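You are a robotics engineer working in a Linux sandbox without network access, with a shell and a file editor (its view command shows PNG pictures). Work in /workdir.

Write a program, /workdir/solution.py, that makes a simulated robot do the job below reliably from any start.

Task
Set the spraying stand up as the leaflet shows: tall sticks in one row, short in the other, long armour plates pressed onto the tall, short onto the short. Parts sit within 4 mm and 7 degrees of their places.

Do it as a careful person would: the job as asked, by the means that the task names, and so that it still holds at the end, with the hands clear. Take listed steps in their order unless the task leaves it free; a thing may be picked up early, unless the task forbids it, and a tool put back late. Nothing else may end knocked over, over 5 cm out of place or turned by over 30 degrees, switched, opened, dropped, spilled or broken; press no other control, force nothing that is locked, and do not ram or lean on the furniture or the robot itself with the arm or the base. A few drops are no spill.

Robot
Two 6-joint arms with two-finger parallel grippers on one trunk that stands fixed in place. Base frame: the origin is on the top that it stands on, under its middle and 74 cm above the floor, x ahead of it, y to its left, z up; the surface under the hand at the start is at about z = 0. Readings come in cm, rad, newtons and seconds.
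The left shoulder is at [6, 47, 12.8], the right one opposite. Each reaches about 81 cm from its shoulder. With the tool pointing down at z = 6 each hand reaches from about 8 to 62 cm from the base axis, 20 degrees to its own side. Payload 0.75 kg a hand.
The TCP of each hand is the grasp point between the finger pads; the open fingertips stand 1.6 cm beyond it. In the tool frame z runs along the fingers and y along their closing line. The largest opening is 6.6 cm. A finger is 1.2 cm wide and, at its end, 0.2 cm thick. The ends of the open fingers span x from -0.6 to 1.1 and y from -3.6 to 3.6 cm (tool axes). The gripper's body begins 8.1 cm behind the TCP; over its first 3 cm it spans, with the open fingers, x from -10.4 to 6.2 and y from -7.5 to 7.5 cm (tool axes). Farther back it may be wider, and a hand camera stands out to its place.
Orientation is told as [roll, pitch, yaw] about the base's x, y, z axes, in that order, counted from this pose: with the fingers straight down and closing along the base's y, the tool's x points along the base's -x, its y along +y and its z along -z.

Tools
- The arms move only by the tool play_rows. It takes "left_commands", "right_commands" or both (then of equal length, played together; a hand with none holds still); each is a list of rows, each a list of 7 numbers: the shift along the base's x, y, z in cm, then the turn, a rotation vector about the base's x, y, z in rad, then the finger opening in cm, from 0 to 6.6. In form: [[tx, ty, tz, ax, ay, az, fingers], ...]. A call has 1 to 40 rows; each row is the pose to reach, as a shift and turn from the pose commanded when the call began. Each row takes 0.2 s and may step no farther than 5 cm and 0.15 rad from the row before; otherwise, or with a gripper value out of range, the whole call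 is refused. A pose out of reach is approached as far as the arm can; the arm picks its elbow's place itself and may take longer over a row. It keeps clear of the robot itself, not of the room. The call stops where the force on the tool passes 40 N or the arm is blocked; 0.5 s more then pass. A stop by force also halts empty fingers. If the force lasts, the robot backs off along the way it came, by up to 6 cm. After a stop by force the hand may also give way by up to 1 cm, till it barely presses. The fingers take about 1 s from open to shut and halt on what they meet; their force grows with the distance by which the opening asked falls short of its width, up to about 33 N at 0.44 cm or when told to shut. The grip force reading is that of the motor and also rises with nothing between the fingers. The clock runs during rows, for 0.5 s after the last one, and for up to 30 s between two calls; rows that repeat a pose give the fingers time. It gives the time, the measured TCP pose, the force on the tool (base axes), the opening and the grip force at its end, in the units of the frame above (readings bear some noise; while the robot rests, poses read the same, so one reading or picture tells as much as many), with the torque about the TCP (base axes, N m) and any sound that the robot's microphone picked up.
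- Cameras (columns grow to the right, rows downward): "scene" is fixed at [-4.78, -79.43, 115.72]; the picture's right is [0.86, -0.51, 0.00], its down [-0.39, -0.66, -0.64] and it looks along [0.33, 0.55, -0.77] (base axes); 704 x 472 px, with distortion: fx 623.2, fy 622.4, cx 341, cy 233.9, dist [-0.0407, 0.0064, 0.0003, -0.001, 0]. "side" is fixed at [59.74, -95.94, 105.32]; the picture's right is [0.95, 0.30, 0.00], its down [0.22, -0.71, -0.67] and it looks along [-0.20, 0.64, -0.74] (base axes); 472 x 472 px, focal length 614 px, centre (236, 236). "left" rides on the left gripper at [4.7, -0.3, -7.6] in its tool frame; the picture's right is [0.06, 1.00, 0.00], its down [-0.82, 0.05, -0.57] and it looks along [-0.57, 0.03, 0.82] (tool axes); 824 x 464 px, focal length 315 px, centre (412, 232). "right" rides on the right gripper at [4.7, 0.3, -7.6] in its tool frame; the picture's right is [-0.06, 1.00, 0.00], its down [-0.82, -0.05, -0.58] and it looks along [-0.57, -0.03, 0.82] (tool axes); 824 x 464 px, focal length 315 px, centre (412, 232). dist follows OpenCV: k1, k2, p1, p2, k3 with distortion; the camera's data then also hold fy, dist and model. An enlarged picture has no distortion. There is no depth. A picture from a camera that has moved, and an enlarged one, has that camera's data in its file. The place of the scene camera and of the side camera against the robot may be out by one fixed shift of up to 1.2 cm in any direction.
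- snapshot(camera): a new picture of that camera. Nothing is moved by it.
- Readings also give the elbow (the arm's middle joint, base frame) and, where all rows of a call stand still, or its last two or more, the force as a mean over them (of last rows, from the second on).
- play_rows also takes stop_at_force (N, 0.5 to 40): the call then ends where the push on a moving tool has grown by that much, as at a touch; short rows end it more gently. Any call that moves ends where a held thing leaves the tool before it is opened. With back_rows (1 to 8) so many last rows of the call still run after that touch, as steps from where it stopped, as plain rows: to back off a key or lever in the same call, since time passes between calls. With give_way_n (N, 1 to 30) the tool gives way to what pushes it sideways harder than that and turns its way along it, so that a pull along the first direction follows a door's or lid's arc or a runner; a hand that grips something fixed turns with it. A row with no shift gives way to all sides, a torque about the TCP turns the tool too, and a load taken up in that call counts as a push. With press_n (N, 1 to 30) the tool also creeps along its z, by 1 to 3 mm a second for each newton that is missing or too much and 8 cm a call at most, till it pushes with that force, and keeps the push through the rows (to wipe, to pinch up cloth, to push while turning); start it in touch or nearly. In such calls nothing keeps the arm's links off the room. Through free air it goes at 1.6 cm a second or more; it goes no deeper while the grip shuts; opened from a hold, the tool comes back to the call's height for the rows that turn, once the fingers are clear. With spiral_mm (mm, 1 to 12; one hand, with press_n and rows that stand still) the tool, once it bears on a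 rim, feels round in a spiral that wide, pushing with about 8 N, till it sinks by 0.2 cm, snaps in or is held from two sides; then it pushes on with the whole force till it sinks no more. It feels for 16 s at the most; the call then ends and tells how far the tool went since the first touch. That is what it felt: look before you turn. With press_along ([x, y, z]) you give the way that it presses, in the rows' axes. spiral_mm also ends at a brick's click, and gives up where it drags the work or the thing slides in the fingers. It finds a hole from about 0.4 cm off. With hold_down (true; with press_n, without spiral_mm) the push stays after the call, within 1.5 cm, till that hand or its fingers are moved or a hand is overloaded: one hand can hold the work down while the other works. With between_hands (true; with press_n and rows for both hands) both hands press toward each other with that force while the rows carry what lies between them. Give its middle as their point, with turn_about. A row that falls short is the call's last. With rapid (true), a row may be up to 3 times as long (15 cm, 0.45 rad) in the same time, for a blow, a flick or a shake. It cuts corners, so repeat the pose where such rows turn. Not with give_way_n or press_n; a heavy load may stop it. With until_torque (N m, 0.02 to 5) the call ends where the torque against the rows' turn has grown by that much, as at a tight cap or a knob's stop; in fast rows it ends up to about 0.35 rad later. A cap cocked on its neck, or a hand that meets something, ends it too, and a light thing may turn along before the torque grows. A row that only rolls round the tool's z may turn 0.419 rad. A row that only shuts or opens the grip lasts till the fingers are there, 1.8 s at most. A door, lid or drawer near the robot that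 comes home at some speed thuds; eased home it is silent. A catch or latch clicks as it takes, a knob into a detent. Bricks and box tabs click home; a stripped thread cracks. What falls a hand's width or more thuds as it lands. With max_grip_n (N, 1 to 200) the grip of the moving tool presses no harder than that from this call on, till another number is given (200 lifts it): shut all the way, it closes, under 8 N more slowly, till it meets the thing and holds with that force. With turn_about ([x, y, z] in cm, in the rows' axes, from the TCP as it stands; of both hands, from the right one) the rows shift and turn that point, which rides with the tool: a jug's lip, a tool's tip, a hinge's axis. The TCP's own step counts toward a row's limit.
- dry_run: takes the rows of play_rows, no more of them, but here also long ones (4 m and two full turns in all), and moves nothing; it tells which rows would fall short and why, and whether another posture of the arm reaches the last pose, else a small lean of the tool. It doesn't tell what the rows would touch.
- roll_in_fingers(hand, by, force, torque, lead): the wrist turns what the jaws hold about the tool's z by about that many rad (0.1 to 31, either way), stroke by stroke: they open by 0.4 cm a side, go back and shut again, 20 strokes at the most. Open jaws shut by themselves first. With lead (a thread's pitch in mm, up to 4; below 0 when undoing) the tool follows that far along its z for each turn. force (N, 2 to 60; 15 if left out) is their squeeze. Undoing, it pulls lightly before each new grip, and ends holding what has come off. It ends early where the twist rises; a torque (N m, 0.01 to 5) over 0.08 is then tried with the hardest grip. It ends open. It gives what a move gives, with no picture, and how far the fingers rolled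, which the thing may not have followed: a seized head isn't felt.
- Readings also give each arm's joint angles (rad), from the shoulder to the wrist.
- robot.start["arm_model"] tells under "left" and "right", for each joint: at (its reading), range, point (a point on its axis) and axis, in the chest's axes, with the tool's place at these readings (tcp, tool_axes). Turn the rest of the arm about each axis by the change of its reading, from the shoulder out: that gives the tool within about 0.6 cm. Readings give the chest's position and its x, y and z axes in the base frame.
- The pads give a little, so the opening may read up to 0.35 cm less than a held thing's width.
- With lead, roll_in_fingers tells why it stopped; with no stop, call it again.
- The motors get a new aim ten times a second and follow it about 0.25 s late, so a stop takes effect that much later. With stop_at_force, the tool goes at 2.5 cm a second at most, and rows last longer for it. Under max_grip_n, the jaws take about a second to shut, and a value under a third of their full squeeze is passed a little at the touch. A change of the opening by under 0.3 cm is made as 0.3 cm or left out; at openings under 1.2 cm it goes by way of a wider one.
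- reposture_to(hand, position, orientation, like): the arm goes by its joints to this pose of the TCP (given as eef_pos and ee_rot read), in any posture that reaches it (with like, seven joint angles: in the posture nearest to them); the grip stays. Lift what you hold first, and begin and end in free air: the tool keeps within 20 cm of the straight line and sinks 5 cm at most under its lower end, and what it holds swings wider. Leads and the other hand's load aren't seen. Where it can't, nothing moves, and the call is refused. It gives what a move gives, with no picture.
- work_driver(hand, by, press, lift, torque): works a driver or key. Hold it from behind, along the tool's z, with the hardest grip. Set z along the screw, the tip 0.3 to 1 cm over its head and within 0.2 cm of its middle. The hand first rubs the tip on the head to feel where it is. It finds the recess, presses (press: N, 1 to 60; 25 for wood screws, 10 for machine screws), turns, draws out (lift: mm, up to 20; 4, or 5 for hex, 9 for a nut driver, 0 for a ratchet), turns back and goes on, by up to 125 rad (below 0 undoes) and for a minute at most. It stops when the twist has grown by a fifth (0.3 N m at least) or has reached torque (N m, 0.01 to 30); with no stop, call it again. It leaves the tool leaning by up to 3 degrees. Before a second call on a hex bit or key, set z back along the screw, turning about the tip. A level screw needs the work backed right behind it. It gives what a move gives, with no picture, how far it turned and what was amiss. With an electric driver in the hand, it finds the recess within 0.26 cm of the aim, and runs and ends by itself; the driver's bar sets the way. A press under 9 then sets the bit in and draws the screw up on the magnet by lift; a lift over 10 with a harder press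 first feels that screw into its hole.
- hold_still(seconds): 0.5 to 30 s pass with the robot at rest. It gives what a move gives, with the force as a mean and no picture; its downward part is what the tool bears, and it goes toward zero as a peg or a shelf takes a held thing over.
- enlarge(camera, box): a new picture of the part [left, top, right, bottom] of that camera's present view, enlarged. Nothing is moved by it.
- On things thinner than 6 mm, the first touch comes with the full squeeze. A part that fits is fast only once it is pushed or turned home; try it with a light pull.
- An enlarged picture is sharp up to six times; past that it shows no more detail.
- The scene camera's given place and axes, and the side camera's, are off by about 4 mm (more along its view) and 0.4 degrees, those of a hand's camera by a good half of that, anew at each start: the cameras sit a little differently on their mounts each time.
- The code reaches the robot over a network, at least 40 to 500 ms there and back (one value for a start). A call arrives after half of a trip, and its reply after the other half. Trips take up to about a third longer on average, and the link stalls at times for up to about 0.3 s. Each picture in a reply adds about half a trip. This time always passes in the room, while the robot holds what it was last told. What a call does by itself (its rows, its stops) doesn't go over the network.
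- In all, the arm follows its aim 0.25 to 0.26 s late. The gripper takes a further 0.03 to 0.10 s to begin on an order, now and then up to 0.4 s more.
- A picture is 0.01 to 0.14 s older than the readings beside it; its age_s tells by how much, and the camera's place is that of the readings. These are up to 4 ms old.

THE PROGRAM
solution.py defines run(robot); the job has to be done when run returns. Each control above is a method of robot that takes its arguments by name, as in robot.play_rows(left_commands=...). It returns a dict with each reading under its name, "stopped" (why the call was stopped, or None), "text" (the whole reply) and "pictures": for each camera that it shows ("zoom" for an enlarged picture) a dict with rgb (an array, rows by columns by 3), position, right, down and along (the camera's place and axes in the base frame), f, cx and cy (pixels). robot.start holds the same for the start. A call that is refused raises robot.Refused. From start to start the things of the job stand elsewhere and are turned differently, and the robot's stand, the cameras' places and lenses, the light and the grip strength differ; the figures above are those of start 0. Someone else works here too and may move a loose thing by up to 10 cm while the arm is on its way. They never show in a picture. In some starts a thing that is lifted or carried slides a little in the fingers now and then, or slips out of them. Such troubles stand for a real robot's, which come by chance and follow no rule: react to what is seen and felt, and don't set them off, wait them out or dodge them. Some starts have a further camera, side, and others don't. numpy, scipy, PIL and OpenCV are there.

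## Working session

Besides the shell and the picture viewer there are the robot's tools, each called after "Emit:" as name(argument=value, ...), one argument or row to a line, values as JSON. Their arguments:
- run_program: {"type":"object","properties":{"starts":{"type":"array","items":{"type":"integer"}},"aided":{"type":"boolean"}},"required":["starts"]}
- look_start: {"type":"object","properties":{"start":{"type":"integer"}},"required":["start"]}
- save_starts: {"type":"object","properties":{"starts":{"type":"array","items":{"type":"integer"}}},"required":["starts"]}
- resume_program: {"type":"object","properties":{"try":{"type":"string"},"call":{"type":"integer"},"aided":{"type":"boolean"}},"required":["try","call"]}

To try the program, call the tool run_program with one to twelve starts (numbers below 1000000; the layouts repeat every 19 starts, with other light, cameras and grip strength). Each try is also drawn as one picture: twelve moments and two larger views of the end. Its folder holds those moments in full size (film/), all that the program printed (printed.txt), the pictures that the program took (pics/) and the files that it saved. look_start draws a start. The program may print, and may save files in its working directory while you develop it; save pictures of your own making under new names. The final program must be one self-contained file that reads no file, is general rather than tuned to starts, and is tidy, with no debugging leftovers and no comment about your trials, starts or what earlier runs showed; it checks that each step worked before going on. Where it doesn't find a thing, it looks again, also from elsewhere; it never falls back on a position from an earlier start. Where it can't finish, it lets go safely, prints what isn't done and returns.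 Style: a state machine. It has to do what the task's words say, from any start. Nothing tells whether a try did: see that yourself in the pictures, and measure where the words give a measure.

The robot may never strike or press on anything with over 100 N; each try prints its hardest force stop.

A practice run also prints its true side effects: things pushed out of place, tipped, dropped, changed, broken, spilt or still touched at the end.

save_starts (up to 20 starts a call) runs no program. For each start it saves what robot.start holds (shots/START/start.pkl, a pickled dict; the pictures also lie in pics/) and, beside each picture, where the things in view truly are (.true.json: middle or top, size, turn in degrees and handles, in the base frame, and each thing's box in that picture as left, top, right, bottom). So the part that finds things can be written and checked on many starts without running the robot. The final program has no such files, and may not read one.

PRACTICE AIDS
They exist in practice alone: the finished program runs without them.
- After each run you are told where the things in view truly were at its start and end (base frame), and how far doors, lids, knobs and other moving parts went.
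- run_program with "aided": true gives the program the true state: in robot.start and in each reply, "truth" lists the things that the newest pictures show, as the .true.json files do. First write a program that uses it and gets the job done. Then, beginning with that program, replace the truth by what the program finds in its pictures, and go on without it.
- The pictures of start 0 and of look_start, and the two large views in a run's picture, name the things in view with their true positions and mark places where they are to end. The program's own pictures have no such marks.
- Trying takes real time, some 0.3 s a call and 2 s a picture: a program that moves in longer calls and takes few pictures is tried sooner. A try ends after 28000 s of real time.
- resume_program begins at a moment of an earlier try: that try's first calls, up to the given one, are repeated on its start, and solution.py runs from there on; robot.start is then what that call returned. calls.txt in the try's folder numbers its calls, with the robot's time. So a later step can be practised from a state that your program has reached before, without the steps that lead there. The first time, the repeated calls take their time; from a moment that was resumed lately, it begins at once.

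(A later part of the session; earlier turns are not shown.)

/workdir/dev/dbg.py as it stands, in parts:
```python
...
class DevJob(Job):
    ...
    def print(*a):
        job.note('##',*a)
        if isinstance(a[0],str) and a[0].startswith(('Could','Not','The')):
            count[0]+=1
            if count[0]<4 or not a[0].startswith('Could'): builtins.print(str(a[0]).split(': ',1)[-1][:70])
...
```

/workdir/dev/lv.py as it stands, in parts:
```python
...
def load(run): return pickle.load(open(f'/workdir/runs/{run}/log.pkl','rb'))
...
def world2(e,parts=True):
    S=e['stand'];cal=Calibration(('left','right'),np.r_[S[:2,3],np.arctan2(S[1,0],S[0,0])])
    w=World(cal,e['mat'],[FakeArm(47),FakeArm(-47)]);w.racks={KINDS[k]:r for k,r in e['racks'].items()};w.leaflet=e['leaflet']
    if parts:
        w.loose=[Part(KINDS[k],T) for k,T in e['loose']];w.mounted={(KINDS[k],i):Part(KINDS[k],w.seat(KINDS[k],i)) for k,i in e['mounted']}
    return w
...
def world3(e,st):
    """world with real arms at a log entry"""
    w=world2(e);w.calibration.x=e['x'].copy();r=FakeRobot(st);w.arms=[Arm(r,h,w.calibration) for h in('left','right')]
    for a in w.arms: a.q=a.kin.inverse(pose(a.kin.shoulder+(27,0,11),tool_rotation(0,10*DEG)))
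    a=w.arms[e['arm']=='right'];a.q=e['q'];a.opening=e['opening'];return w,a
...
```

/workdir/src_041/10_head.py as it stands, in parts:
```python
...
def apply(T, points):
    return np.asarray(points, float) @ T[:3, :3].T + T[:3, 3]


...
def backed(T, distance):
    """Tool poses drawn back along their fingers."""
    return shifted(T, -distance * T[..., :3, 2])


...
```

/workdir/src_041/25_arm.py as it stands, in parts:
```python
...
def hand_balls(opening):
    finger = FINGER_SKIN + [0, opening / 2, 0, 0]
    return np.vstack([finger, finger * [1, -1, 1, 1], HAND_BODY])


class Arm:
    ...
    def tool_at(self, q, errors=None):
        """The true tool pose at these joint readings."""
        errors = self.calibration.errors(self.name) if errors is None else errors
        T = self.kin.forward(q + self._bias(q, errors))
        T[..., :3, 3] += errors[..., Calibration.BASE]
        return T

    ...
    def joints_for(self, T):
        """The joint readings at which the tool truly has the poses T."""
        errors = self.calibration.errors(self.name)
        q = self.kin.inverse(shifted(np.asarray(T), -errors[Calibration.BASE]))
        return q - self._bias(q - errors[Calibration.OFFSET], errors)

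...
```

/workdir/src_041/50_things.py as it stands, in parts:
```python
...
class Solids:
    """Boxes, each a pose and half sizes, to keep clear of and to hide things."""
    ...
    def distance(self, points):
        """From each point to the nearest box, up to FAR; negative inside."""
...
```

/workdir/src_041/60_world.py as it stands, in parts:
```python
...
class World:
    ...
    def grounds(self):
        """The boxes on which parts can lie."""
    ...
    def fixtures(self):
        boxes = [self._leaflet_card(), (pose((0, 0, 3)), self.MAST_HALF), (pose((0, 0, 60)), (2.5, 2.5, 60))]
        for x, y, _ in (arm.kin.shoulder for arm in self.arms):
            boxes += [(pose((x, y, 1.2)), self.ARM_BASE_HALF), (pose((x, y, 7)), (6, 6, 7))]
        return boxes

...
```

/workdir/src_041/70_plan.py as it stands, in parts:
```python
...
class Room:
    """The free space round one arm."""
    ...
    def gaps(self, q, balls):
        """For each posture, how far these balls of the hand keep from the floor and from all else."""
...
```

View /workdir/v/z.png

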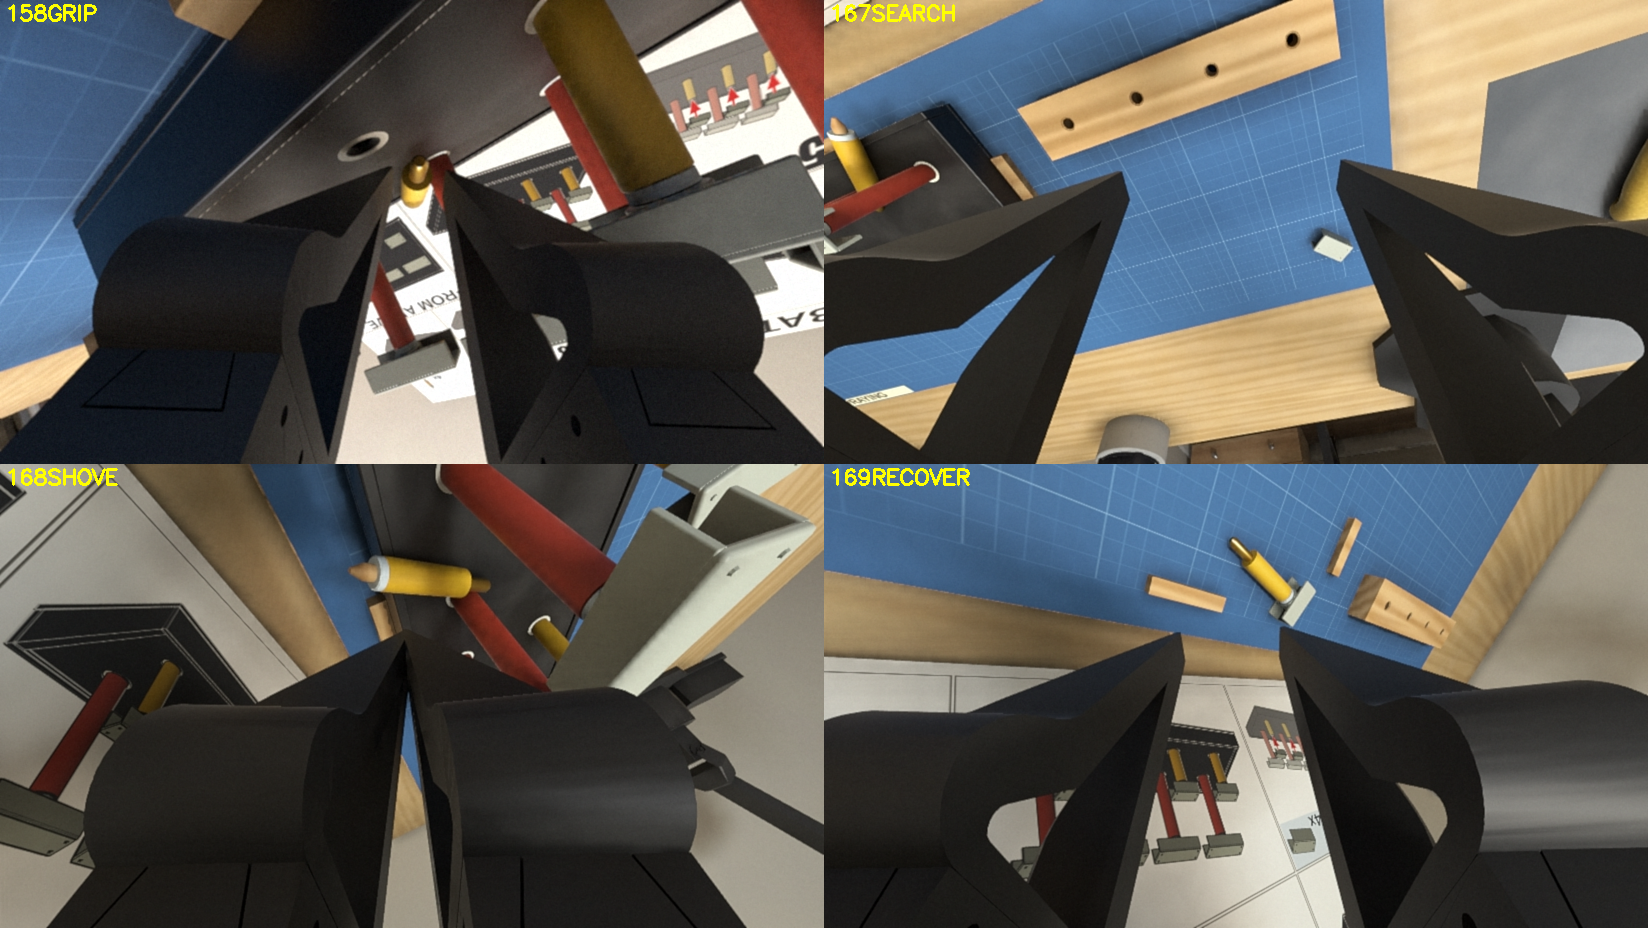

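```bash
cd /workdir/dev; sed -n 60,100p lv.py; grep -l "SHOVE>" ../runs/*/trace.txt | while read f; do echo $f $(grep -c "^SHOVE>" $f) $(tail -3 $f | grep -o "## .*" | cut -c1-60); done; cat ../src/60_world.py | sed -n 1,200p
```

```text
    def dots(P,col):
        for p in v.project(P):
            if np.isfinite(p).all(): cv2.circle(im,tuple(((p-o+.5)*k-.5).round().astype(int)),1,col,-1)
    draw(dots);return im
def outline_pts(kind,T,v): return apply(T,kind.outline(apply(inv(T),v.eye))[0])

def plot(x,y,c=None,xr=None,yr=None,title='',w=300,h=300):
    x,y=np.asarray(x,float),np.asarray(y,float);xr=xr or (np.nanmin(x),np.nanmax(x)+1e-9);yr=yr or (np.nanmin(y),np.nanmax(y)+1e-9)
    im=np.full((h,w,3),255,np.uint8);X=lambda v:int((v-xr[0])/(xr[1]-xr[0])*(w-1));Y=lambda v:int((yr[1]-v)/(yr[1]-yr[0])*(h-1))
    for v in np.linspace(*yr,9): cv2.line(im,(0,Y(v)),(w,Y(v)),(220,220,220))
    cv2.line(im,(X(0),0),(X(0),h),(150,150,150));cv2.line(im,(0,Y(0)),(w,Y(0)),(150,150,150));cv2.rectangle(im,(0,0),(w-1,h-1),(0,0,0))
    c=np.zeros(len(x)) if c is None else np.asarray(c,float);c=(c-c.min())/(np.ptp(c)+1e-9)
    for a,b,k in zip(x,y,c):
        if np.isfinite(a+b): cv2.circle(im,(X(a),Y(np.clip(b,*yr))),2,(int(255*k),60,int(255-255*k)),-1)
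    cv2.putText(im,f'{title} y{yr[0]:.3g}..{yr[1]:.3g}',(4,14),0,0.45,(0,0,0),1,cv2.LINE_AA);return im
class FakeRobot:
    def __init__(s,n): s.start=pickle.load(open(f'/workdir/shots/{n%19}/start.pkl','rb'))
def world3(e,st):
    """world with real arms at a log entry"""
    w=world2(e);w.calibration.x=e['x'].copy();r=FakeRobot(st);w.arms=[Arm(r,h,w.calibration) for h in('left','right')]
    for a in w.arms: a.q=a.kin.inverse(pose(a.kin.shoulder+(27,0,11),tool_rotation(0,10*DEG)))
    a=w.arms[e['arm']=='right'];a.q=e['q'];a.opening=e['opening'];return w,a
def yl(T):
    z=T[:3,2];y=T[:3,1];h=np.arctan2(-y[0],y[1]);d=np.array([np.cos(h),np.sin(h),0]);return f'{h/DEG:.0f}/{np.arctan2(z@d,-z[2])/DEG:.0f}'
../runs/036_start0/trace.txt 2 ## Not done: tall stick 1, long plate 1, long plate 2, long
../runs/036_start1/trace.txt 2 ## Not done: tall stick 1, long plate 1, long plate 2, long
../runs/036_start2/trace.txt 1 ## Not done: tall stick 1, long plate 1, long plate 2, long
../runs/036_start3/trace.txt 1 ## Not done: tall stick 1, long plate 1, long plate 2, long
../runs/036_start5/trace.txt 2 ## Not done: long plate 1, long plate 2, long plate 3, long
../runs/036_start6/trace.txt 1 ## Not done: long plate 1, long plate 2, long plate 3, long
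../runs/036_start7/trace.txt 2 ## Not done: long plate 1, long plate 2, long plate 3, long
../runs/037_start0/trace.txt 2 ## Not done: long plate 1, long plate 2, long plate 3, long
../runs/037_start1/trace.txt 3 ## Not done: long plate 1, long plate 2, long plate 3, long
../runs/037_start2/trace.txt 5 ## Not done: long plate 1, long plate 2, long plate 3, long
../runs/037_start3/trace.txt 2 ## Not done: tall stick 1, long plate 1, long plate 2, long
../runs/037_start5/trace.txt 1 ## Not done: long plate 1, long plate 2, long plate 3, long
../runs/037_start7/trace.txt 2 ## Not done: long plate 1, long plate 2, long plate 3, long
../runs/041_start143/trace.txt 2 ## Not done: short stick 2, short plate 2 ## Could not park the arms and report: the left arm was stop
# -------------------------------------------------------------------- world

class World:
    """What is known of the table: its fixtures, the loose parts and the parts on the stand."""
    TABLE_LOW, TABLE_HIGH = np.array([2.0, -58.0]), np.array([66.0, 58.0])
    ARM_BASE_HALF, MAST_HALF = (10.0, 10.0, 1.2), (5.0, 5.0, 3.0)
    ARM_BASE_GUARD, MAST_GUARD = (11.3, 11.1, 8.7), (6.3, 6.3, 6.9)

    def __init__(self, calibration, mat, arms):
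        self.calibration, self.mat, self.arms = calibration, mat, arms
        self.racks = {}
        self.leaflet = None
        self.loose = []
        self.mounted = {}
        self.failed_grasps = []
        self.cells = np.mgrid[self.TABLE_LOW[0]:self.TABLE_HIGH[0]:2.5, self.TABLE_LOW[1]:self.TABLE_HIGH[1]:2.5,
                              0:1].reshape(3, -1).T
        self.unseen, self.doubts = np.zeros((2, len(self.cells)))

    def seat(self, kind, hole):
        """The pose in which a part belongs."""
        return self.calibration.stand @ flat_pose(*HOLES[hole, :2], 90 * DEG, STAND_TOP + kind.seat)

    def grounds(self):
        """The boxes on which parts can lie."""
        stand = self.calibration.stand
        table = pose((40, 0, -5)), (200, 200, 5)
        boxes = [table, (self.mat, (*MAT_HALF, MAT_TOP)), (stand, (*STAND_HALF, STAND_TOP))]
        for side in (-1, 1):
            boxes.append((stand @ pose((side * (STAND_HALF[0] + 0.6), 0, 1.3)), (0.6, 2.7, 0.6)))
            boxes.append((stand @ pose((0, side * (STAND_HALF[1] + 0.6), 1.3)), (2.7, 0.6, 0.6)))
        return boxes + [(rack, RACK_HALF) for rack in self.racks.values()]

    def _leaflet_card(self, begin=-1.0):
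        """The leaflet's face from so far above its foot; until it is found, one that may be anywhere behind the mat."""
        foot = self.mat @ pose((MAT_HALF[0] + 2, 0, 0)) if self.leaflet is None else self.leaflet
        width = LEAFLET_WIDTH + (20 if self.leaflet is None else 1)
        slope = pose((0, 0, 0.5), rot(-EY * LEAFLET_SLOPE))
        half = (LEAFLET_LENGTH - begin) / 2
        return foot @ slope @ pose((begin + half, 0, -1.5)), (half, width / 2, 1.5)

    def fixtures(self):
        boxes = [self._leaflet_card(), (pose((0, 0, 3)), self.MAST_HALF), (pose((0, 0, 60)), (2.5, 2.5, 60))]
        for x, y, _ in (arm.kin.shoulder for arm in self.arms):
            boxes += [(pose((x, y, 1.2)), self.ARM_BASE_HALF), (pose((x, y, 7)), (6, 6, 7))]
        return boxes

    def guards(self):
        """The boxes round the robot's body that its controller lets no hand enter, going by its own readings."""
        return [(pose(), self.MAST_GUARD)] + [(pose(arm.kin.shoulder * [1, 1, 0]), half) for arm in self.arms
                                              for half in (self.ARM_BASE_GUARD, (5.8, 5.8, 17.0))]

    def part_boxes(self, without=None):
        return [(part.T, part.kind.half) for part in [*self.loose, *self.mounted.values()] if part is not without]

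    def solids(self, without=None):
        return Solids(self.grounds() + self.fixtures() + self.part_boxes(without))

    def is_ready(self, kind, place):
        """Whether a part can go there now: the place is free and, on the stand, a plate finds its stick."""
        bare = isinstance(kind, Plate) and place.mount and (kind.stick, place.mount[1]) not in self.mounted
        return not bare and self.is_free(kind, place.T)

    def is_free(self, kind, T, only=None):
        """Whether a part could take this pose without touching a loose one, or only this one."""
        boxes = [(part.T, part.kind.half) for part in self.loose if only in (None, part)]
        return not boxes or (Solids(boxes).distance(apply(T, kind.balls[:, :3])) - kind.balls[:, 3]).min() > -0.35

    def open_places(self, kind):
        """The places on the stand that still wait for a part of this kind."""
        return [Place(self.seat(kind, hole), mount=(kind, hole)) for hole in STEPS[kind]
                if (kind, hole) not in self.mounted]

    def free_spots(self, kind):
        """A few points on the mat, between the arms, with room round them for a part."""
        spots = apply(self.mat, [(x, y, MAT_TOP + 1) for x in (-11, -8, -5) for y in np.arange(-20, 21, 2.5)])
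        room = Solids(self.grounds()[2:] + self.part_boxes()).distance(spots) - kind.half.max()
        merit = np.where(room > 1.2, np.minimum(room, 3.5) - 0.25 * np.abs(spots[:, 1]), -np.inf)
        for _ in range(3):
            if np.isfinite(merit.max()):
                spot = spots[merit.argmax()]
                merit[np.linalg.norm(spots - spot, axis=1) < 4.5] = -np.inf
                yield spot

    def holes_for(self, kind):
        """The open places of this kind on the stand and, for a stick, those in the racks."""
        holes = [hole for rack in self.racks.values() for hole in apply(rack, RACK_HOLES) if isinstance(kind, Stick)]
        places = [Place(pose(hole + kind.seat * EZ), in_hole=True) for hole in holes] + self.open_places(kind)
        return [place for place in places if self.is_ready(kind, place)]

    def resting_places(self, kind, upright=False):
        """Where a part can be put down for the time being: in empty holes and on the mat."""
        places = [Place(place.T, in_hole=True) for place in self.holes_for(kind) if isinstance(kind, Stick)]
        places += [Place(pose((*spot[:2], MAT_TOP + np.abs(rest[2]) @ kind.half), rot(EZ * yaw * DEG) @ rest))
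                   for spot in self.free_spots(kind) for rest in kind.RESTS
                   for yaw in range(0, 180 if rest[2, 2] > 0.9 else 360, 30)]
        places.sort(key=lambda place: place.T[2, 2] < 0.9)
        return [place for place in places if place.T[2, 2] > 0.9 or not upright]

    def skew(self, mount):
        """By how much a mounted part was last seen turned out of line."""
        return offset(self.seat(*mount), self.mounted[mount].T)[5]

    def missing(self, kind):
        """How many parts of this kind are neither mounted nor known to lie somewhere."""
        return len(self.open_places(kind)) - sum(part.kind is kind for part in self.loose)

    def suspect(self, point=None):
        """Marks the table as worth another search: most of all round this point, else round the mat."""
        self.cells[:, 2] = Solids(self.grounds()).height(self.cells) + 0.8
        if point is None:
            away = np.linalg.norm(np.maximum(np.abs(apply(inv(self.mat), self.cells))[:, :2] - MAT_HALF, 0), axis=1)
        else:
            away = np.linalg.norm(self.cells[:, :2] - point[:2], axis=1)
        exposed = Solids(self.fixtures()).hit(self.cells + 40 * EZ, -EZ) > 40
        self.unseen = np.maximum(self.unseen, exposed / (1 + (away / 9) ** 2) ** 1.5)

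    def forget(self, part):
        if part in self.loose:
            self.loose.remove(part)
            self.suspect(part.centre)

    def strike_off(self, mount):
        """Notes that a mounted part is gone from its place."""
        if mount in self.mounted:
            self.suspect(self.mounted.pop(mount).centre)

    def _cover(self, view):
        rays = self.cells - view.eye
        around = view.shows(self.cells + circle(np.zeros(3), 2.0, 6)[0][:, None]).mean(0)
        shown = around ** 2 * view.shows(self.cells) * (self.solids().hit(view.eye, rays) > 1)
        self.unseen *= 1 - 0.95 * shown * ramp(rays @ view.T[:3, 2], 55, 20) * steepness(view.eye, self.cells)

    def sight(self, view, centre, radius, without=None):
        """The view cropped to a place, with all that stands before it masked out; None if out of the picture."""
        crop = view.cropped(centre, radius)
        if crop is not None:
            grid, (height, width) = crop.pixel_grid(3), crop.rgb.shape[:2]
            rays = unit(crop.rays(grid))
            depth = self.solids(without).hit(crop.eye, rays)
            nearer = depth < rays @ (centre - crop.eye)
            met = crop.eye + np.where(nearer, depth, 0)[..., None] * rays
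            table_behind = np.any(np.abs(apply(inv(self.mat), crop.on_level(grid, 0.0))[..., :2]) > MAT_HALF, -1)
            hidden = (nearer & (met[..., 2] > centre[2] - 0.2) & (np.linalg.norm(met - centre, axis=-1) > 1.0)
                      & (table_behind | (met[..., 2] > MAT_TOP + 0.1)))
            bare = depth >= Solids(self.grounds()).hit(crop.eye, rays)
            hidden, bare = (mask.repeat(3, 0).repeat(3, 1)[:height, :width] for mask in (hidden, bare))
            crop.masks["free"][hidden] = 0
            crop.masks["bare"] = grown(bare.astype(np.uint8) * 255, -3)
        return crop

    def sight_of(self, view, part, share=0.7):
        """The same for a part; None unless this share of it shows."""
        sight = self.sight(view, part.centre, max(np.linalg.norm(part.kind.half), 2.5) + 0.6, part)
        shown = sight is not None and sight.shows(part.kind.core(part.T)).mean() > share
        return sight if shown else None

    def fit_resting(self, kind, T, sights):
        """Fits a part that is mounted, stands in a hole, lies on the ground or leans on an edge."""
        centre, grounds = T[:3, 3], Solids(self.grounds())
        if isinstance(kind, Plate) and centre[2] > STAND_TOP + kind.seat - 1:
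            return fit_pose(kind, T, sights, pose(centre), (0.3, 0.3, 0.2, 2 * DEG, 2 * DEG, 0.5))
        if isinstance(kind, Stick) and T[2, 2] > 0.9:
            foot = pose((*centre[:2], grounds.height(centre)))
            return fit_pose(kind, shifted(foot, kind.seat * EZ), sights, foot, (0.7, 0.7, 0.1, DEG, DEG, 1e-3))
        levels = grounds.height(apply(T, LATTICE * (kind.half + 0.4)))
        ground = levels[np.abs(levels - centre[2] + kind.depth(T)).argmin()]
        level = pose(centre, kind.levelled(T[:3, :3]))
        leaning = np.ptp(levels) > 0.1 and not is_near(T, level, 1, 6 * DEG)
        T, give = (T, 7 * DEG) if leaning else (level, 0.7 * DEG)
        for _ in range(1 + leaning):
            T = shifted(T, (ground + kind.depth(T) - T[2, 3]) * EZ)
            fit = fit_pose(kind, T, sights, pose(T[:3, 3]), (2, 2, 0.04 + 0.06 * leaning, give, give, 0.5))
            T = fit.T
        return fit

    def _is_borne(self, fit):
        """Whether a loose part could rest like that: not sunk in the ground, and with something under its middle."""
        if fit.T[2, 3] > STAND_TOP + fit.kind.seat - 1 or (isinstance(fit.kind, Stick) and fit.T[2, 2] > 0.9):
            return True
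        points = apply(fit.T, LATTICE * fit.kind.half)
        gaps = Solids(self.grounds()).distance(points)
        feet = points[gaps < 0.3, :2] - fit.T[:2, 3]
        return gaps.min() > -0.35 and len(feet) > 0 and (feet @ compass(8).T).max(0).min() > -0.3

    def _best_fit(self, guesses, sights):
        """The likeliest of these guesses, fitted."""
        fits = [self.fit_resting(kind, T, sights) for kind, T in guesses]
        weights = np.array([min(sight.scale_at(fits[0].T[:3, 3]), 20) for sight in sights]) ** 2
        costs = [np.average([fit.kind.mismatch(sight, fit.T) for sight in sights], weights=weights)
                 - 0.3 * fit.found + 0.3 * (not self._is_borne(fit)) + 0.03 * fit.kind.oddness(fit.T) for fit in fits]
        return fits[np.argmin(costs)]

    def _unexplained(self, view, colour, without=None):
        """The view with all masked out that known things account for; the leaflet's margin is plain grey."""
        known, rest = view.blank(), copy.copy(view)
        for T, half in [self._leaflet_card(-1.0 if colour == "grey" else 3.0)] + self.part_boxes(without):
            view.silhouette(apply(T, np.mgrid[-1:1:9j, -1:1:9j, -1:1:2j].reshape(3, -1).T * half), known)
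        for hole in apply(self.calibration.stand, HOLES):
            view.silhouette(circle(hole, RING_RADIUS + 0.1, 10)[0], known)
```

```bash
cd /workdir/dev; cat > sh1.py <<'E'
from lv import *
import glob
# clearance of the hand along each shove that was played, from the logged worlds
for run in ['041_start143']+[f'037_start{k}' for k in (0,1,2,3,5,7)]:
    L=load(run);st=int(run.split('start')[1])
    for i,e in enumerate(L):
        if e['state']!='SHOVE' or (i and L[i-1]['state']=='SHOVE' and L[i-1]['opening']<0.3 and L[i-1]['call']<e['call']-3): continue
        w,a=world3(e,st)
        ps=[p for p in w.loose if isinstance(p.kind,Stick) and not p.upright]
        if not ps: continue
        p=min(ps,key=lambda p:np.linalg.norm(p.centre-e['tool'][:3,3]))
        tools=np.array([backed(e['tool'],-d) for d in np.linspace(0,5,6)])
        q=a.joints_for(tools);r=Room(w,a,p)
        T=a.tool_at(q);B=hand_balls(0);c=B[:,:3]@T[:,:3,:3].swapaxes(1,2)+T[:,None,:3,3]
        g=lambda S:(S.distance(c)-B[:,3]).min(-1)
        print(run,i,p.centre,p.T[:3,2],'all',r.gaps(q,B)[1],'parts',g(r.parts),'stand',g(Solids(w.grounds()[2:])).min().round(2),'fix',g(Solids(w.fixtures())).min().round(2))
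E
python sh1.py
```

```text
041_start143 160 [44.68 -3.32  3.8 ] [ 0.84 -0.55 -0.  ] all [3.   2.84 2.35 1.89 1.52 0.99] parts [3.   2.84 2.35 1.89 1.52 0.99] stand 1.25 fix 3.0
041_start143 168 [45.99 -3.7   3.8 ] [ 0.87 -0.5   0.  ] all [ 2.02  1.55  1.24  0.95  0.55 -0.34] parts [ 2.02  1.55  1.24  0.95  0.57 -0.34] stand -0.31 fix 1.58
037_start0 53 [52.56 -9.24  0.57] [-0.  1.  0.] all [1.08 0.43 0.08 0.03 0.04 0.11] parts [1.08 0.43 0.08 0.03 0.04 0.11] stand 1.35 fix 0.85
037_start0 56 [ 51.68 -15.13   0.59] [-0.  1. -0.] all [2.23 2.01 2.   1.64 1.15 0.94] parts [2.23 2.01 2.   1.64 1.15 0.96] stand 0.94 fix 1.97
037_start1 44 [51.33 -9.76  0.58] [-0. -1. -0.] all [1.7  1.63 1.32 0.92 0.54 0.14] parts [1.7  1.63 1.43 0.92 0.7  0.75] stand 0.14 fix 3.0
037_start1 48 [51.28 -9.73  0.6 ] [-0.01 -1.    0.  ] all [2.81 2.51 2.02 1.62 1.11 0.65] parts [2.81 2.51 2.4  1.72 1.11 0.78] stand 0.65 fix 2.91
037_start1 51 [51.18 -9.73  0.6 ] [-0.01 -1.    0.  ] all [2.8  2.34 1.87 1.42 0.94 0.43] parts [2.8  2.56 2.45 1.85 1.34 1.09] stand 0.43 fix 2.94
037_start2 38 [50.28  0.77  0.6 ] [-0.01  1.    0.  ] all [ 3.    2.86  2.06  1.1   0.16 -0.76] parts [ 3.    3.    2.06  1.1   0.16 -0.76] stand 0.73 fix 1.39
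037_start2 42 [50.23  0.75  0.6 ] [-0.03  1.   -0.  ] all [ 3.    2.95  2.67  1.71  0.78 -0.14] parts [ 3.    2.95  2.67  1.71  0.78 -0.14] stand 1.22 fix 2.13
037_start2 44 [50.2   0.67  0.6 ] [-0.01  1.   -0.  ] all [3.   3.   2.72 2.11 1.18 0.27] parts [3.   3.   2.72 2.11 1.18 0.27] stand 1.61 fix 2.23
037_start2 47 [50.3   0.73  0.59] [-0.01  1.   -0.  ] all [2.78 2.37 1.96 1.55 1.14 0.25] parts [3.   3.   3.   2.24 1.25 0.25] stand 1.2 fix 0.73
037_start3 50 [52.36 -0.79  0.59] [-0.05  1.    0.  ] all [3.   2.45 1.98 1.54 0.97 0.41] parts [3.   2.45 1.98 1.74 1.79 2.1 ] stand 2.24 fix 0.41
037_start3 53 [52.1   4.14  0.6 ] [-0.04  1.    0.  ] all [2.97 2.47 1.97 1.46 0.96 0.46] parts [3.   3.   3.   3.   2.79 2.56] stand 1.22 fix 0.46
037_start5 41 [47.23  6.66  0.6 ] [0.01 1.   0.  ] all [2.09 2.53 2.4  2.26 2.13 1.41] parts [3.   2.81 2.4  2.26 2.13 1.41] stand 1.88 fix 3.0
037_start7 38 [51.21  3.99  0.59] [-0.01  1.    0.  ] all [ 2.6   2.04  1.49  0.94  0.39 -0.16] parts [3.   2.22 1.49 0.95 0.72 0.68] stand 1.37 fix -0.16
037_start7 39 [51.12  4.54  0.6 ] [-0.01  1.    0.  ] all [2.99 2.4  1.62 0.99 0.64 0.22] parts [3.   2.4  1.62 0.99 0.64 0.66] stand 2.11 fix 0.22
```

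```bash
cd /workdir/dev; cat > sh2.py <<'E'
from lv import *
import glob
out=[]
for d in sorted(glob.glob('/workdir/runs/041_start*')+glob.glob('/workdir/runs/034_start*')):
    run=d.split('/')[-1]
    try: L=load(run)
    except Exception: continue
    st=int(run.split('start')[1]);B=None
    for i,e in enumerate(L):
        if e['state'] not in('GRIP','PRESS','INSERT','ALIGN') or not e['mounted']: continue
        w=world2(e);B=hand_balls(e['opening']);T=e['tool']
        if e['state']=='GRIP': T=backed(T,-2.2)
        c=apply(T,B[:,:3])
        M=Solids([(p.T,p.kind.half) for p in w.mounted.values()]);S=Solids(w.grounds()[2:3])
        out.append((round(float((M.distance(c)-B[:,3]).min()),2),round(float((S.distance(c)-B[:,3]).min()),2),run,i,e['state'],(e['hold'] or e['target'])[0]))
print(len(out))
for o in sorted(out)[:25]: print(o)
print()
for o in sorted(out,key=lambda o:o[1])[:15]: print(o)
E
python sh2.py
```

```text
1900
(-0.4, -0.13, '041_start145', 124, 'GRIP', 'short stick')
(-0.35, 1.03, '041_start143', 150, 'GRIP', 'short stick')
(-0.35, 2.96, '041_start147', 136, 'PRESS', 'short plate')
(-0.3, -0.8, '041_start143', 158, 'GRIP', 'short stick')
(-0.3, 3.0, '041_start137', 132, 'PRESS', 'short plate')
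(-0.28, -0.22, '041_start137', 151, 'GRIP', 'short stick')
(-0.22, 0.04, '041_start145', 129, 'GRIP', 'short stick')
(-0.2, -0.64, '041_start139', 132, 'GRIP', 'short stick')
(-0.19, -0.32, '041_start145', 132, 'GRIP', 'short stick')
(-0.15, -0.11, '041_start146', 140, 'GRIP', 'short stick')
(-0.11, -0.44, '041_start137', 154, 'GRIP', 'short stick')
(-0.11, 3.0, '034_start100', 67, 'PRESS', 'long plate')
(-0.1, -0.41, '041_start137', 157, 'GRIP', 'short stick')
(-0.08, 3.0, '041_start147', 160, 'PRESS', 'short plate')
(-0.05, 3.0, '041_start142', 133, 'PRESS', 'short plate')
(-0.03, 1.53, '034_start100', 86, 'GRIP', 'tall stick')
(-0.03, 3.0, '041_start147', 135, 'PRESS', 'short plate')
(-0.02, -0.36, '041_start145', 121, 'GRIP', 'short stick')
(-0.01, 3.0, '034_start100', 63, 'PRESS', 'long plate')
(0.01, 3.0, '034_start111', 143, 'ALIGN', 'short plate')
(0.03, -0.5, '041_start143', 155, 'GRIP', 'short stick')
(0.03, 3.0, '041_start141', 139, 'PRESS', 'short plate')
(0.04, -0.27, '041_start142', 142, 'GRIP', 'short stick')
(0.04, 3.0, '041_start137', 131, 'PRESS', 'short plate')
(0.05, 3.0, '041_start136', 168, 'PRESS', 'short plate')

(-0.3, -0.8, '041_start143', 158, 'GRIP', 'short stick')
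(-0.2, -0.64, '041_start139', 132, 'GRIP', 'short stick')
(0.03, -0.5, '041_start143', 155, 'GRIP', 'short stick')
(-0.11, -0.44, '041_start137', 154, 'GRIP', 'short stick')
(-0.1, -0.41, '041_start137', 157, 'GRIP', 'short stick')
(-0.02, -0.36, '041_start145', 121, 'GRIP', 'short stick')
(-0.19, -0.32, '041_start145', 132, 'GRIP', 'short stick')
(0.04, -0.27, '041_start142', 142, 'GRIP', 'short stick')
(-0.28, -0.22, '041_start137', 151, 'GRIP', 'short stick')
(-0.4, -0.13, '041_start145', 124, 'GRIP', 'short stick')
(-0.15, -0.11, '041_start146', 140, 'GRIP', 'short stick')
(-0.22, 0.04, '041_start145', 129, 'GRIP', 'short stick')
(0.14, 0.1, '041_start141', 146, 'GRIP', 'short stick')
(0.26, 0.15, '041_start140', 151, 'GRIP', 'short stick')
(0.73, 0.21, '041_start136', 126, 'GRIP', 'short stick')
```

```bash
cd /workdir/dev; grep -n "DROP" ../runs/041_start144/trace.txt; awk '/DROP/{f=1} f' ../runs/041_start144/trace.txt | cut -c1-190 | head -90
```

```text
121:## DROP
## DROP
CHOOSE>APPROACH call 450-450 look 120 t 995.4 cpu 3.2 right short plate [ 43.94 -38.57   1.44] z[0. 0. 1.] w1.8 -> 5 cost 6.8 z[-0.26  0.28 -0.92]
APPROACH>GRIP call 450-452 look 121 t None cpu 6.6 
GRIP>CARRY call 452-458 look 122 t 1024.5 cpu 2.5 
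CARRY>ALIGN call 458-460 look 123 t 1030.3 cpu 0.2 
ALIGN>PRESS call 460-469 look 126 t None cpu 1.7 
PRESS>RELEASE call 469-482 look 127 t 1064.8 cpu 0.7 
RELEASE>CHECK call 482-484 look 127 t 1069.1 cpu 0.0 
CHECK>CHOOSE call 484-485 look 128 t None cpu 0.5 [ 0.04  0.01 -0.29 -0.01  0.02  0.21]True
CHOOSE>SEARCH call 485-485 look 128 t None cpu 0.0 
SEARCH>CHOOSE call 485-487 look 129 t None cpu 1.4 [0, 0, 1, 0]
CHOOSE>SEARCH call 487-487 look 129 t None cpu 0.0 
SEARCH>CHOOSE call 487-489 look 130 t None cpu 1.0 [0, 0, 1, 0]
CHOOSE>SEARCH call 489-489 look 130 t None cpu 0.0 
SEARCH>CHOOSE call 489-492 look 131 t None cpu 1.2 [0, 0, 1, 0]
CHOOSE>SEARCH call 492-492 look 131 t None cpu 0.0 
SEARCH>CHOOSE call 492-495 look 132 t None cpu 0.5 [0, 0, 1, 0]
CHOOSE>SEARCH call 495-495 look 132 t None cpu 0.0 
SEARCH>CHOOSE call 495-497 look 133 t None cpu 0.5 [0, 0, 1, 0]
CHOOSE>SEARCH call 497-497 look 133 t None cpu 0.0 
SEARCH>CHOOSE call 497-499 look 134 t None cpu 0.9 [0, 0, 1, 0]
CHOOSE>SEARCH call 499-499 look 134 t None cpu 0.0 
SEARCH>CHOOSE call 499-502 look 135 t None cpu 0.7 [0, 0, 1, 0]
CHOOSE>SEARCH call 502-502 look 135 t None cpu 0.0 
SEARCH>CHOOSE call 502-504 look 136 t None cpu 1.6 [0, 0, 1, 0]
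CHOOSE>SEARCH call 504-504 look 136 t None cpu 0.0 
SEARCH>CHOOSE call 504-506 look 137 t None cpu 2.0 [0, 0, 1, 0]
CHOOSE>SEARCH call 506-506 look 137 t None cpu 0.0 
SEARCH>CHOOSE call 506-508 look 138 t None cpu 0.7 [0, 0, 1, 0]
CHOOSE>SEARCH call 508-508 look 138 t None cpu 0.0 
SEARCH>CHOOSE call 508-510 look 139 t None cpu 1.3 [0, 0, 1, 0]
CHOOSE>SEARCH call 510-510 look 139 t None cpu 0.0 
SEARCH>CHOOSE call 510-512 look 140 t None cpu 0.9 [0, 0, 1, 0]
CHOOSE>SEARCH call 512-512 look 140 t None cpu 0.0 
SEARCH>CHOOSE call 512-515 look 141 t None cpu 0.4 [0, 0, 1, 0]
CHOOSE>SEARCH call 515-515 look 141 t None cpu 0.0 
SEARCH>CHOOSE call 515-518 look 142 t None cpu 0.8 [0, 0, 1, 0]
## Could not decide which part goes where next: no short stick is in sight and in reach
CHOOSE>RECOVER call 518-518 look 142 t None cpu 0.0 
RECOVER>CHOOSE call 518-520 look 143 t None cpu 0.6 
CHOOSE>SEARCH call 520-520 look 143 t None cpu 0.0 
SEARCH>CHOOSE call 520-522 look 144 t None cpu 0.8 [0, 0, 1, 0]
CHOOSE>SEARCH call 522-522 look 144 t None cpu 0.0 
SEARCH>CHOOSE call 522-525 look 145 t None cpu 1.0 [0, 0, 1, 0]
CHOOSE>SEARCH call 525-525 look 145 t None cpu 0.0 
SEARCH>CHOOSE call 525-527 look 146 t None cpu 1.0 [0, 0, 1, 0]
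CHOOSE>SEARCH call 527-527 look 146 t None cpu 0.0 
SEARCH>CHOOSE call 527-530 look 147 t None cpu 1.2 [0, 0, 1, 0]
CHOOSE>SEARCH call 530-530 look 147 t None cpu 0.0 
SEARCH>CHOOSE call 530-532 look 148 t None cpu 1.4 [0, 0, 0, 0]
CHOOSE>APPROACH call 532-532 look 148 t None cpu 3.8 right short stick [43.13 -4.9   3.8 ] z[0.75 0.66 0.  ] w1.2 -> [27.96 -4.93  1.4 ] cost 32.6 z[ 0.61  0.28 -0.74]
## Could not hover over the part and measure it: the short stick does not show where it was
APPROACH>RECOVER call 532-534 look 149 t None cpu 0.3 
RECOVER>CHOOSE call 534-536 look 150 t None cpu 3.3 
CHOOSE>SEARCH call 536-536 look 150 t None cpu 0.0 
SEARCH>CHOOSE call 536-539 look 151 t None cpu 2.3 [0, -1, 1, 0]
CHOOSE>SEARCH call 539-539 look 151 t None cpu 0.0 
SEARCH>CHOOSE call 539-541 look 152 t None cpu 0.6 [0, -1, 1, 0]
CHOOSE>SEARCH call 541-541 look 152 t None cpu 0.0 
SEARCH>CHOOSE call 541-543 look 153 t None cpu 0.4 [0, 0, 1, 0]
CHOOSE>SEARCH call 543-543 look 153 t None cpu 0.0 
SEARCH>CHOOSE call 543-545 look 154 t None cpu 0.8 [0, 0, 1, 0]
CHOOSE>SEARCH call 545-545 look 154 t None cpu 0.0 
SEARCH>CHOOSE call 545-547 look 155 t None cpu 2.1 [0, 0, 1, 0]
CHOOSE>SEARCH call 547-547 look 155 t None cpu 0.0 
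SEARCH>CHOOSE call 547-550 look 156 t None cpu 1.1 [0, 0, 1, 0]
CHOOSE>SEARCH call 550-550 look 156 t None cpu 0.0 
SEARCH>CHOOSE call 550-552 look 157 t None cpu 1.0 [0, 0, 1, 0]
CHOOSE>SEARCH call 552-552 look 157 t None cpu 0.0 
SEARCH>CHOOSE call 552-555 look 158 t None cpu 0.4 [0, 0, 1, 0]
CHOOSE>SEARCH call 555-555 look 158 t None cpu 0.0 
SEARCH>CHOOSE call 555-557 look 159 t None cpu 1.5 [0, -1, 1, 0]
CHOOSE>SEARCH call 557-557 look 159 t None cpu 0.0 
SEARCH>CHOOSE call 557-559 look 160 t None cpu 1.2 [0, -1, 1, 0]
CHOOSE>SEARCH call 559-559 look 160 t None cpu 0.0 
SEARCH>CHOOSE call 559-561 look 161 t None cpu 1.6 [0, -1, 1, 0]
CHOOSE>SEARCH call 561-561 look 161 t None cpu 0.0 
SEARCH>CHOOSE call 561-563 look 162 t None cpu 1.9 [0, -1, 0, 0]
## Could not decide which part goes where next: no short stick is in sight and in reach
CHOOSE>RECOVER call 563-563 look 162 t None cpu 3.5 
RECOVER>CHOOSE call 563-565 look 163 t None cpu 1.0 
## Could not decide which part goes where next: no short stick is in sight and in reach
CHOOSE>RECOVER call 565-565 look 163 t None cpu 3.6 
RECOVER>CHOOSE call 565-567 look 164 t None cpu 1.1 
## Could not decide which part goes where next: no short stick is in sight and in reach
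CHOOSE>RECOVER call 567-567 look 164 t None cpu 3.9 
## Not done: short stick 1, short plate 1, short plate 3
FINISH>FINISH call 567-568 look 164 t 1305.8 cpu 0.0 
```

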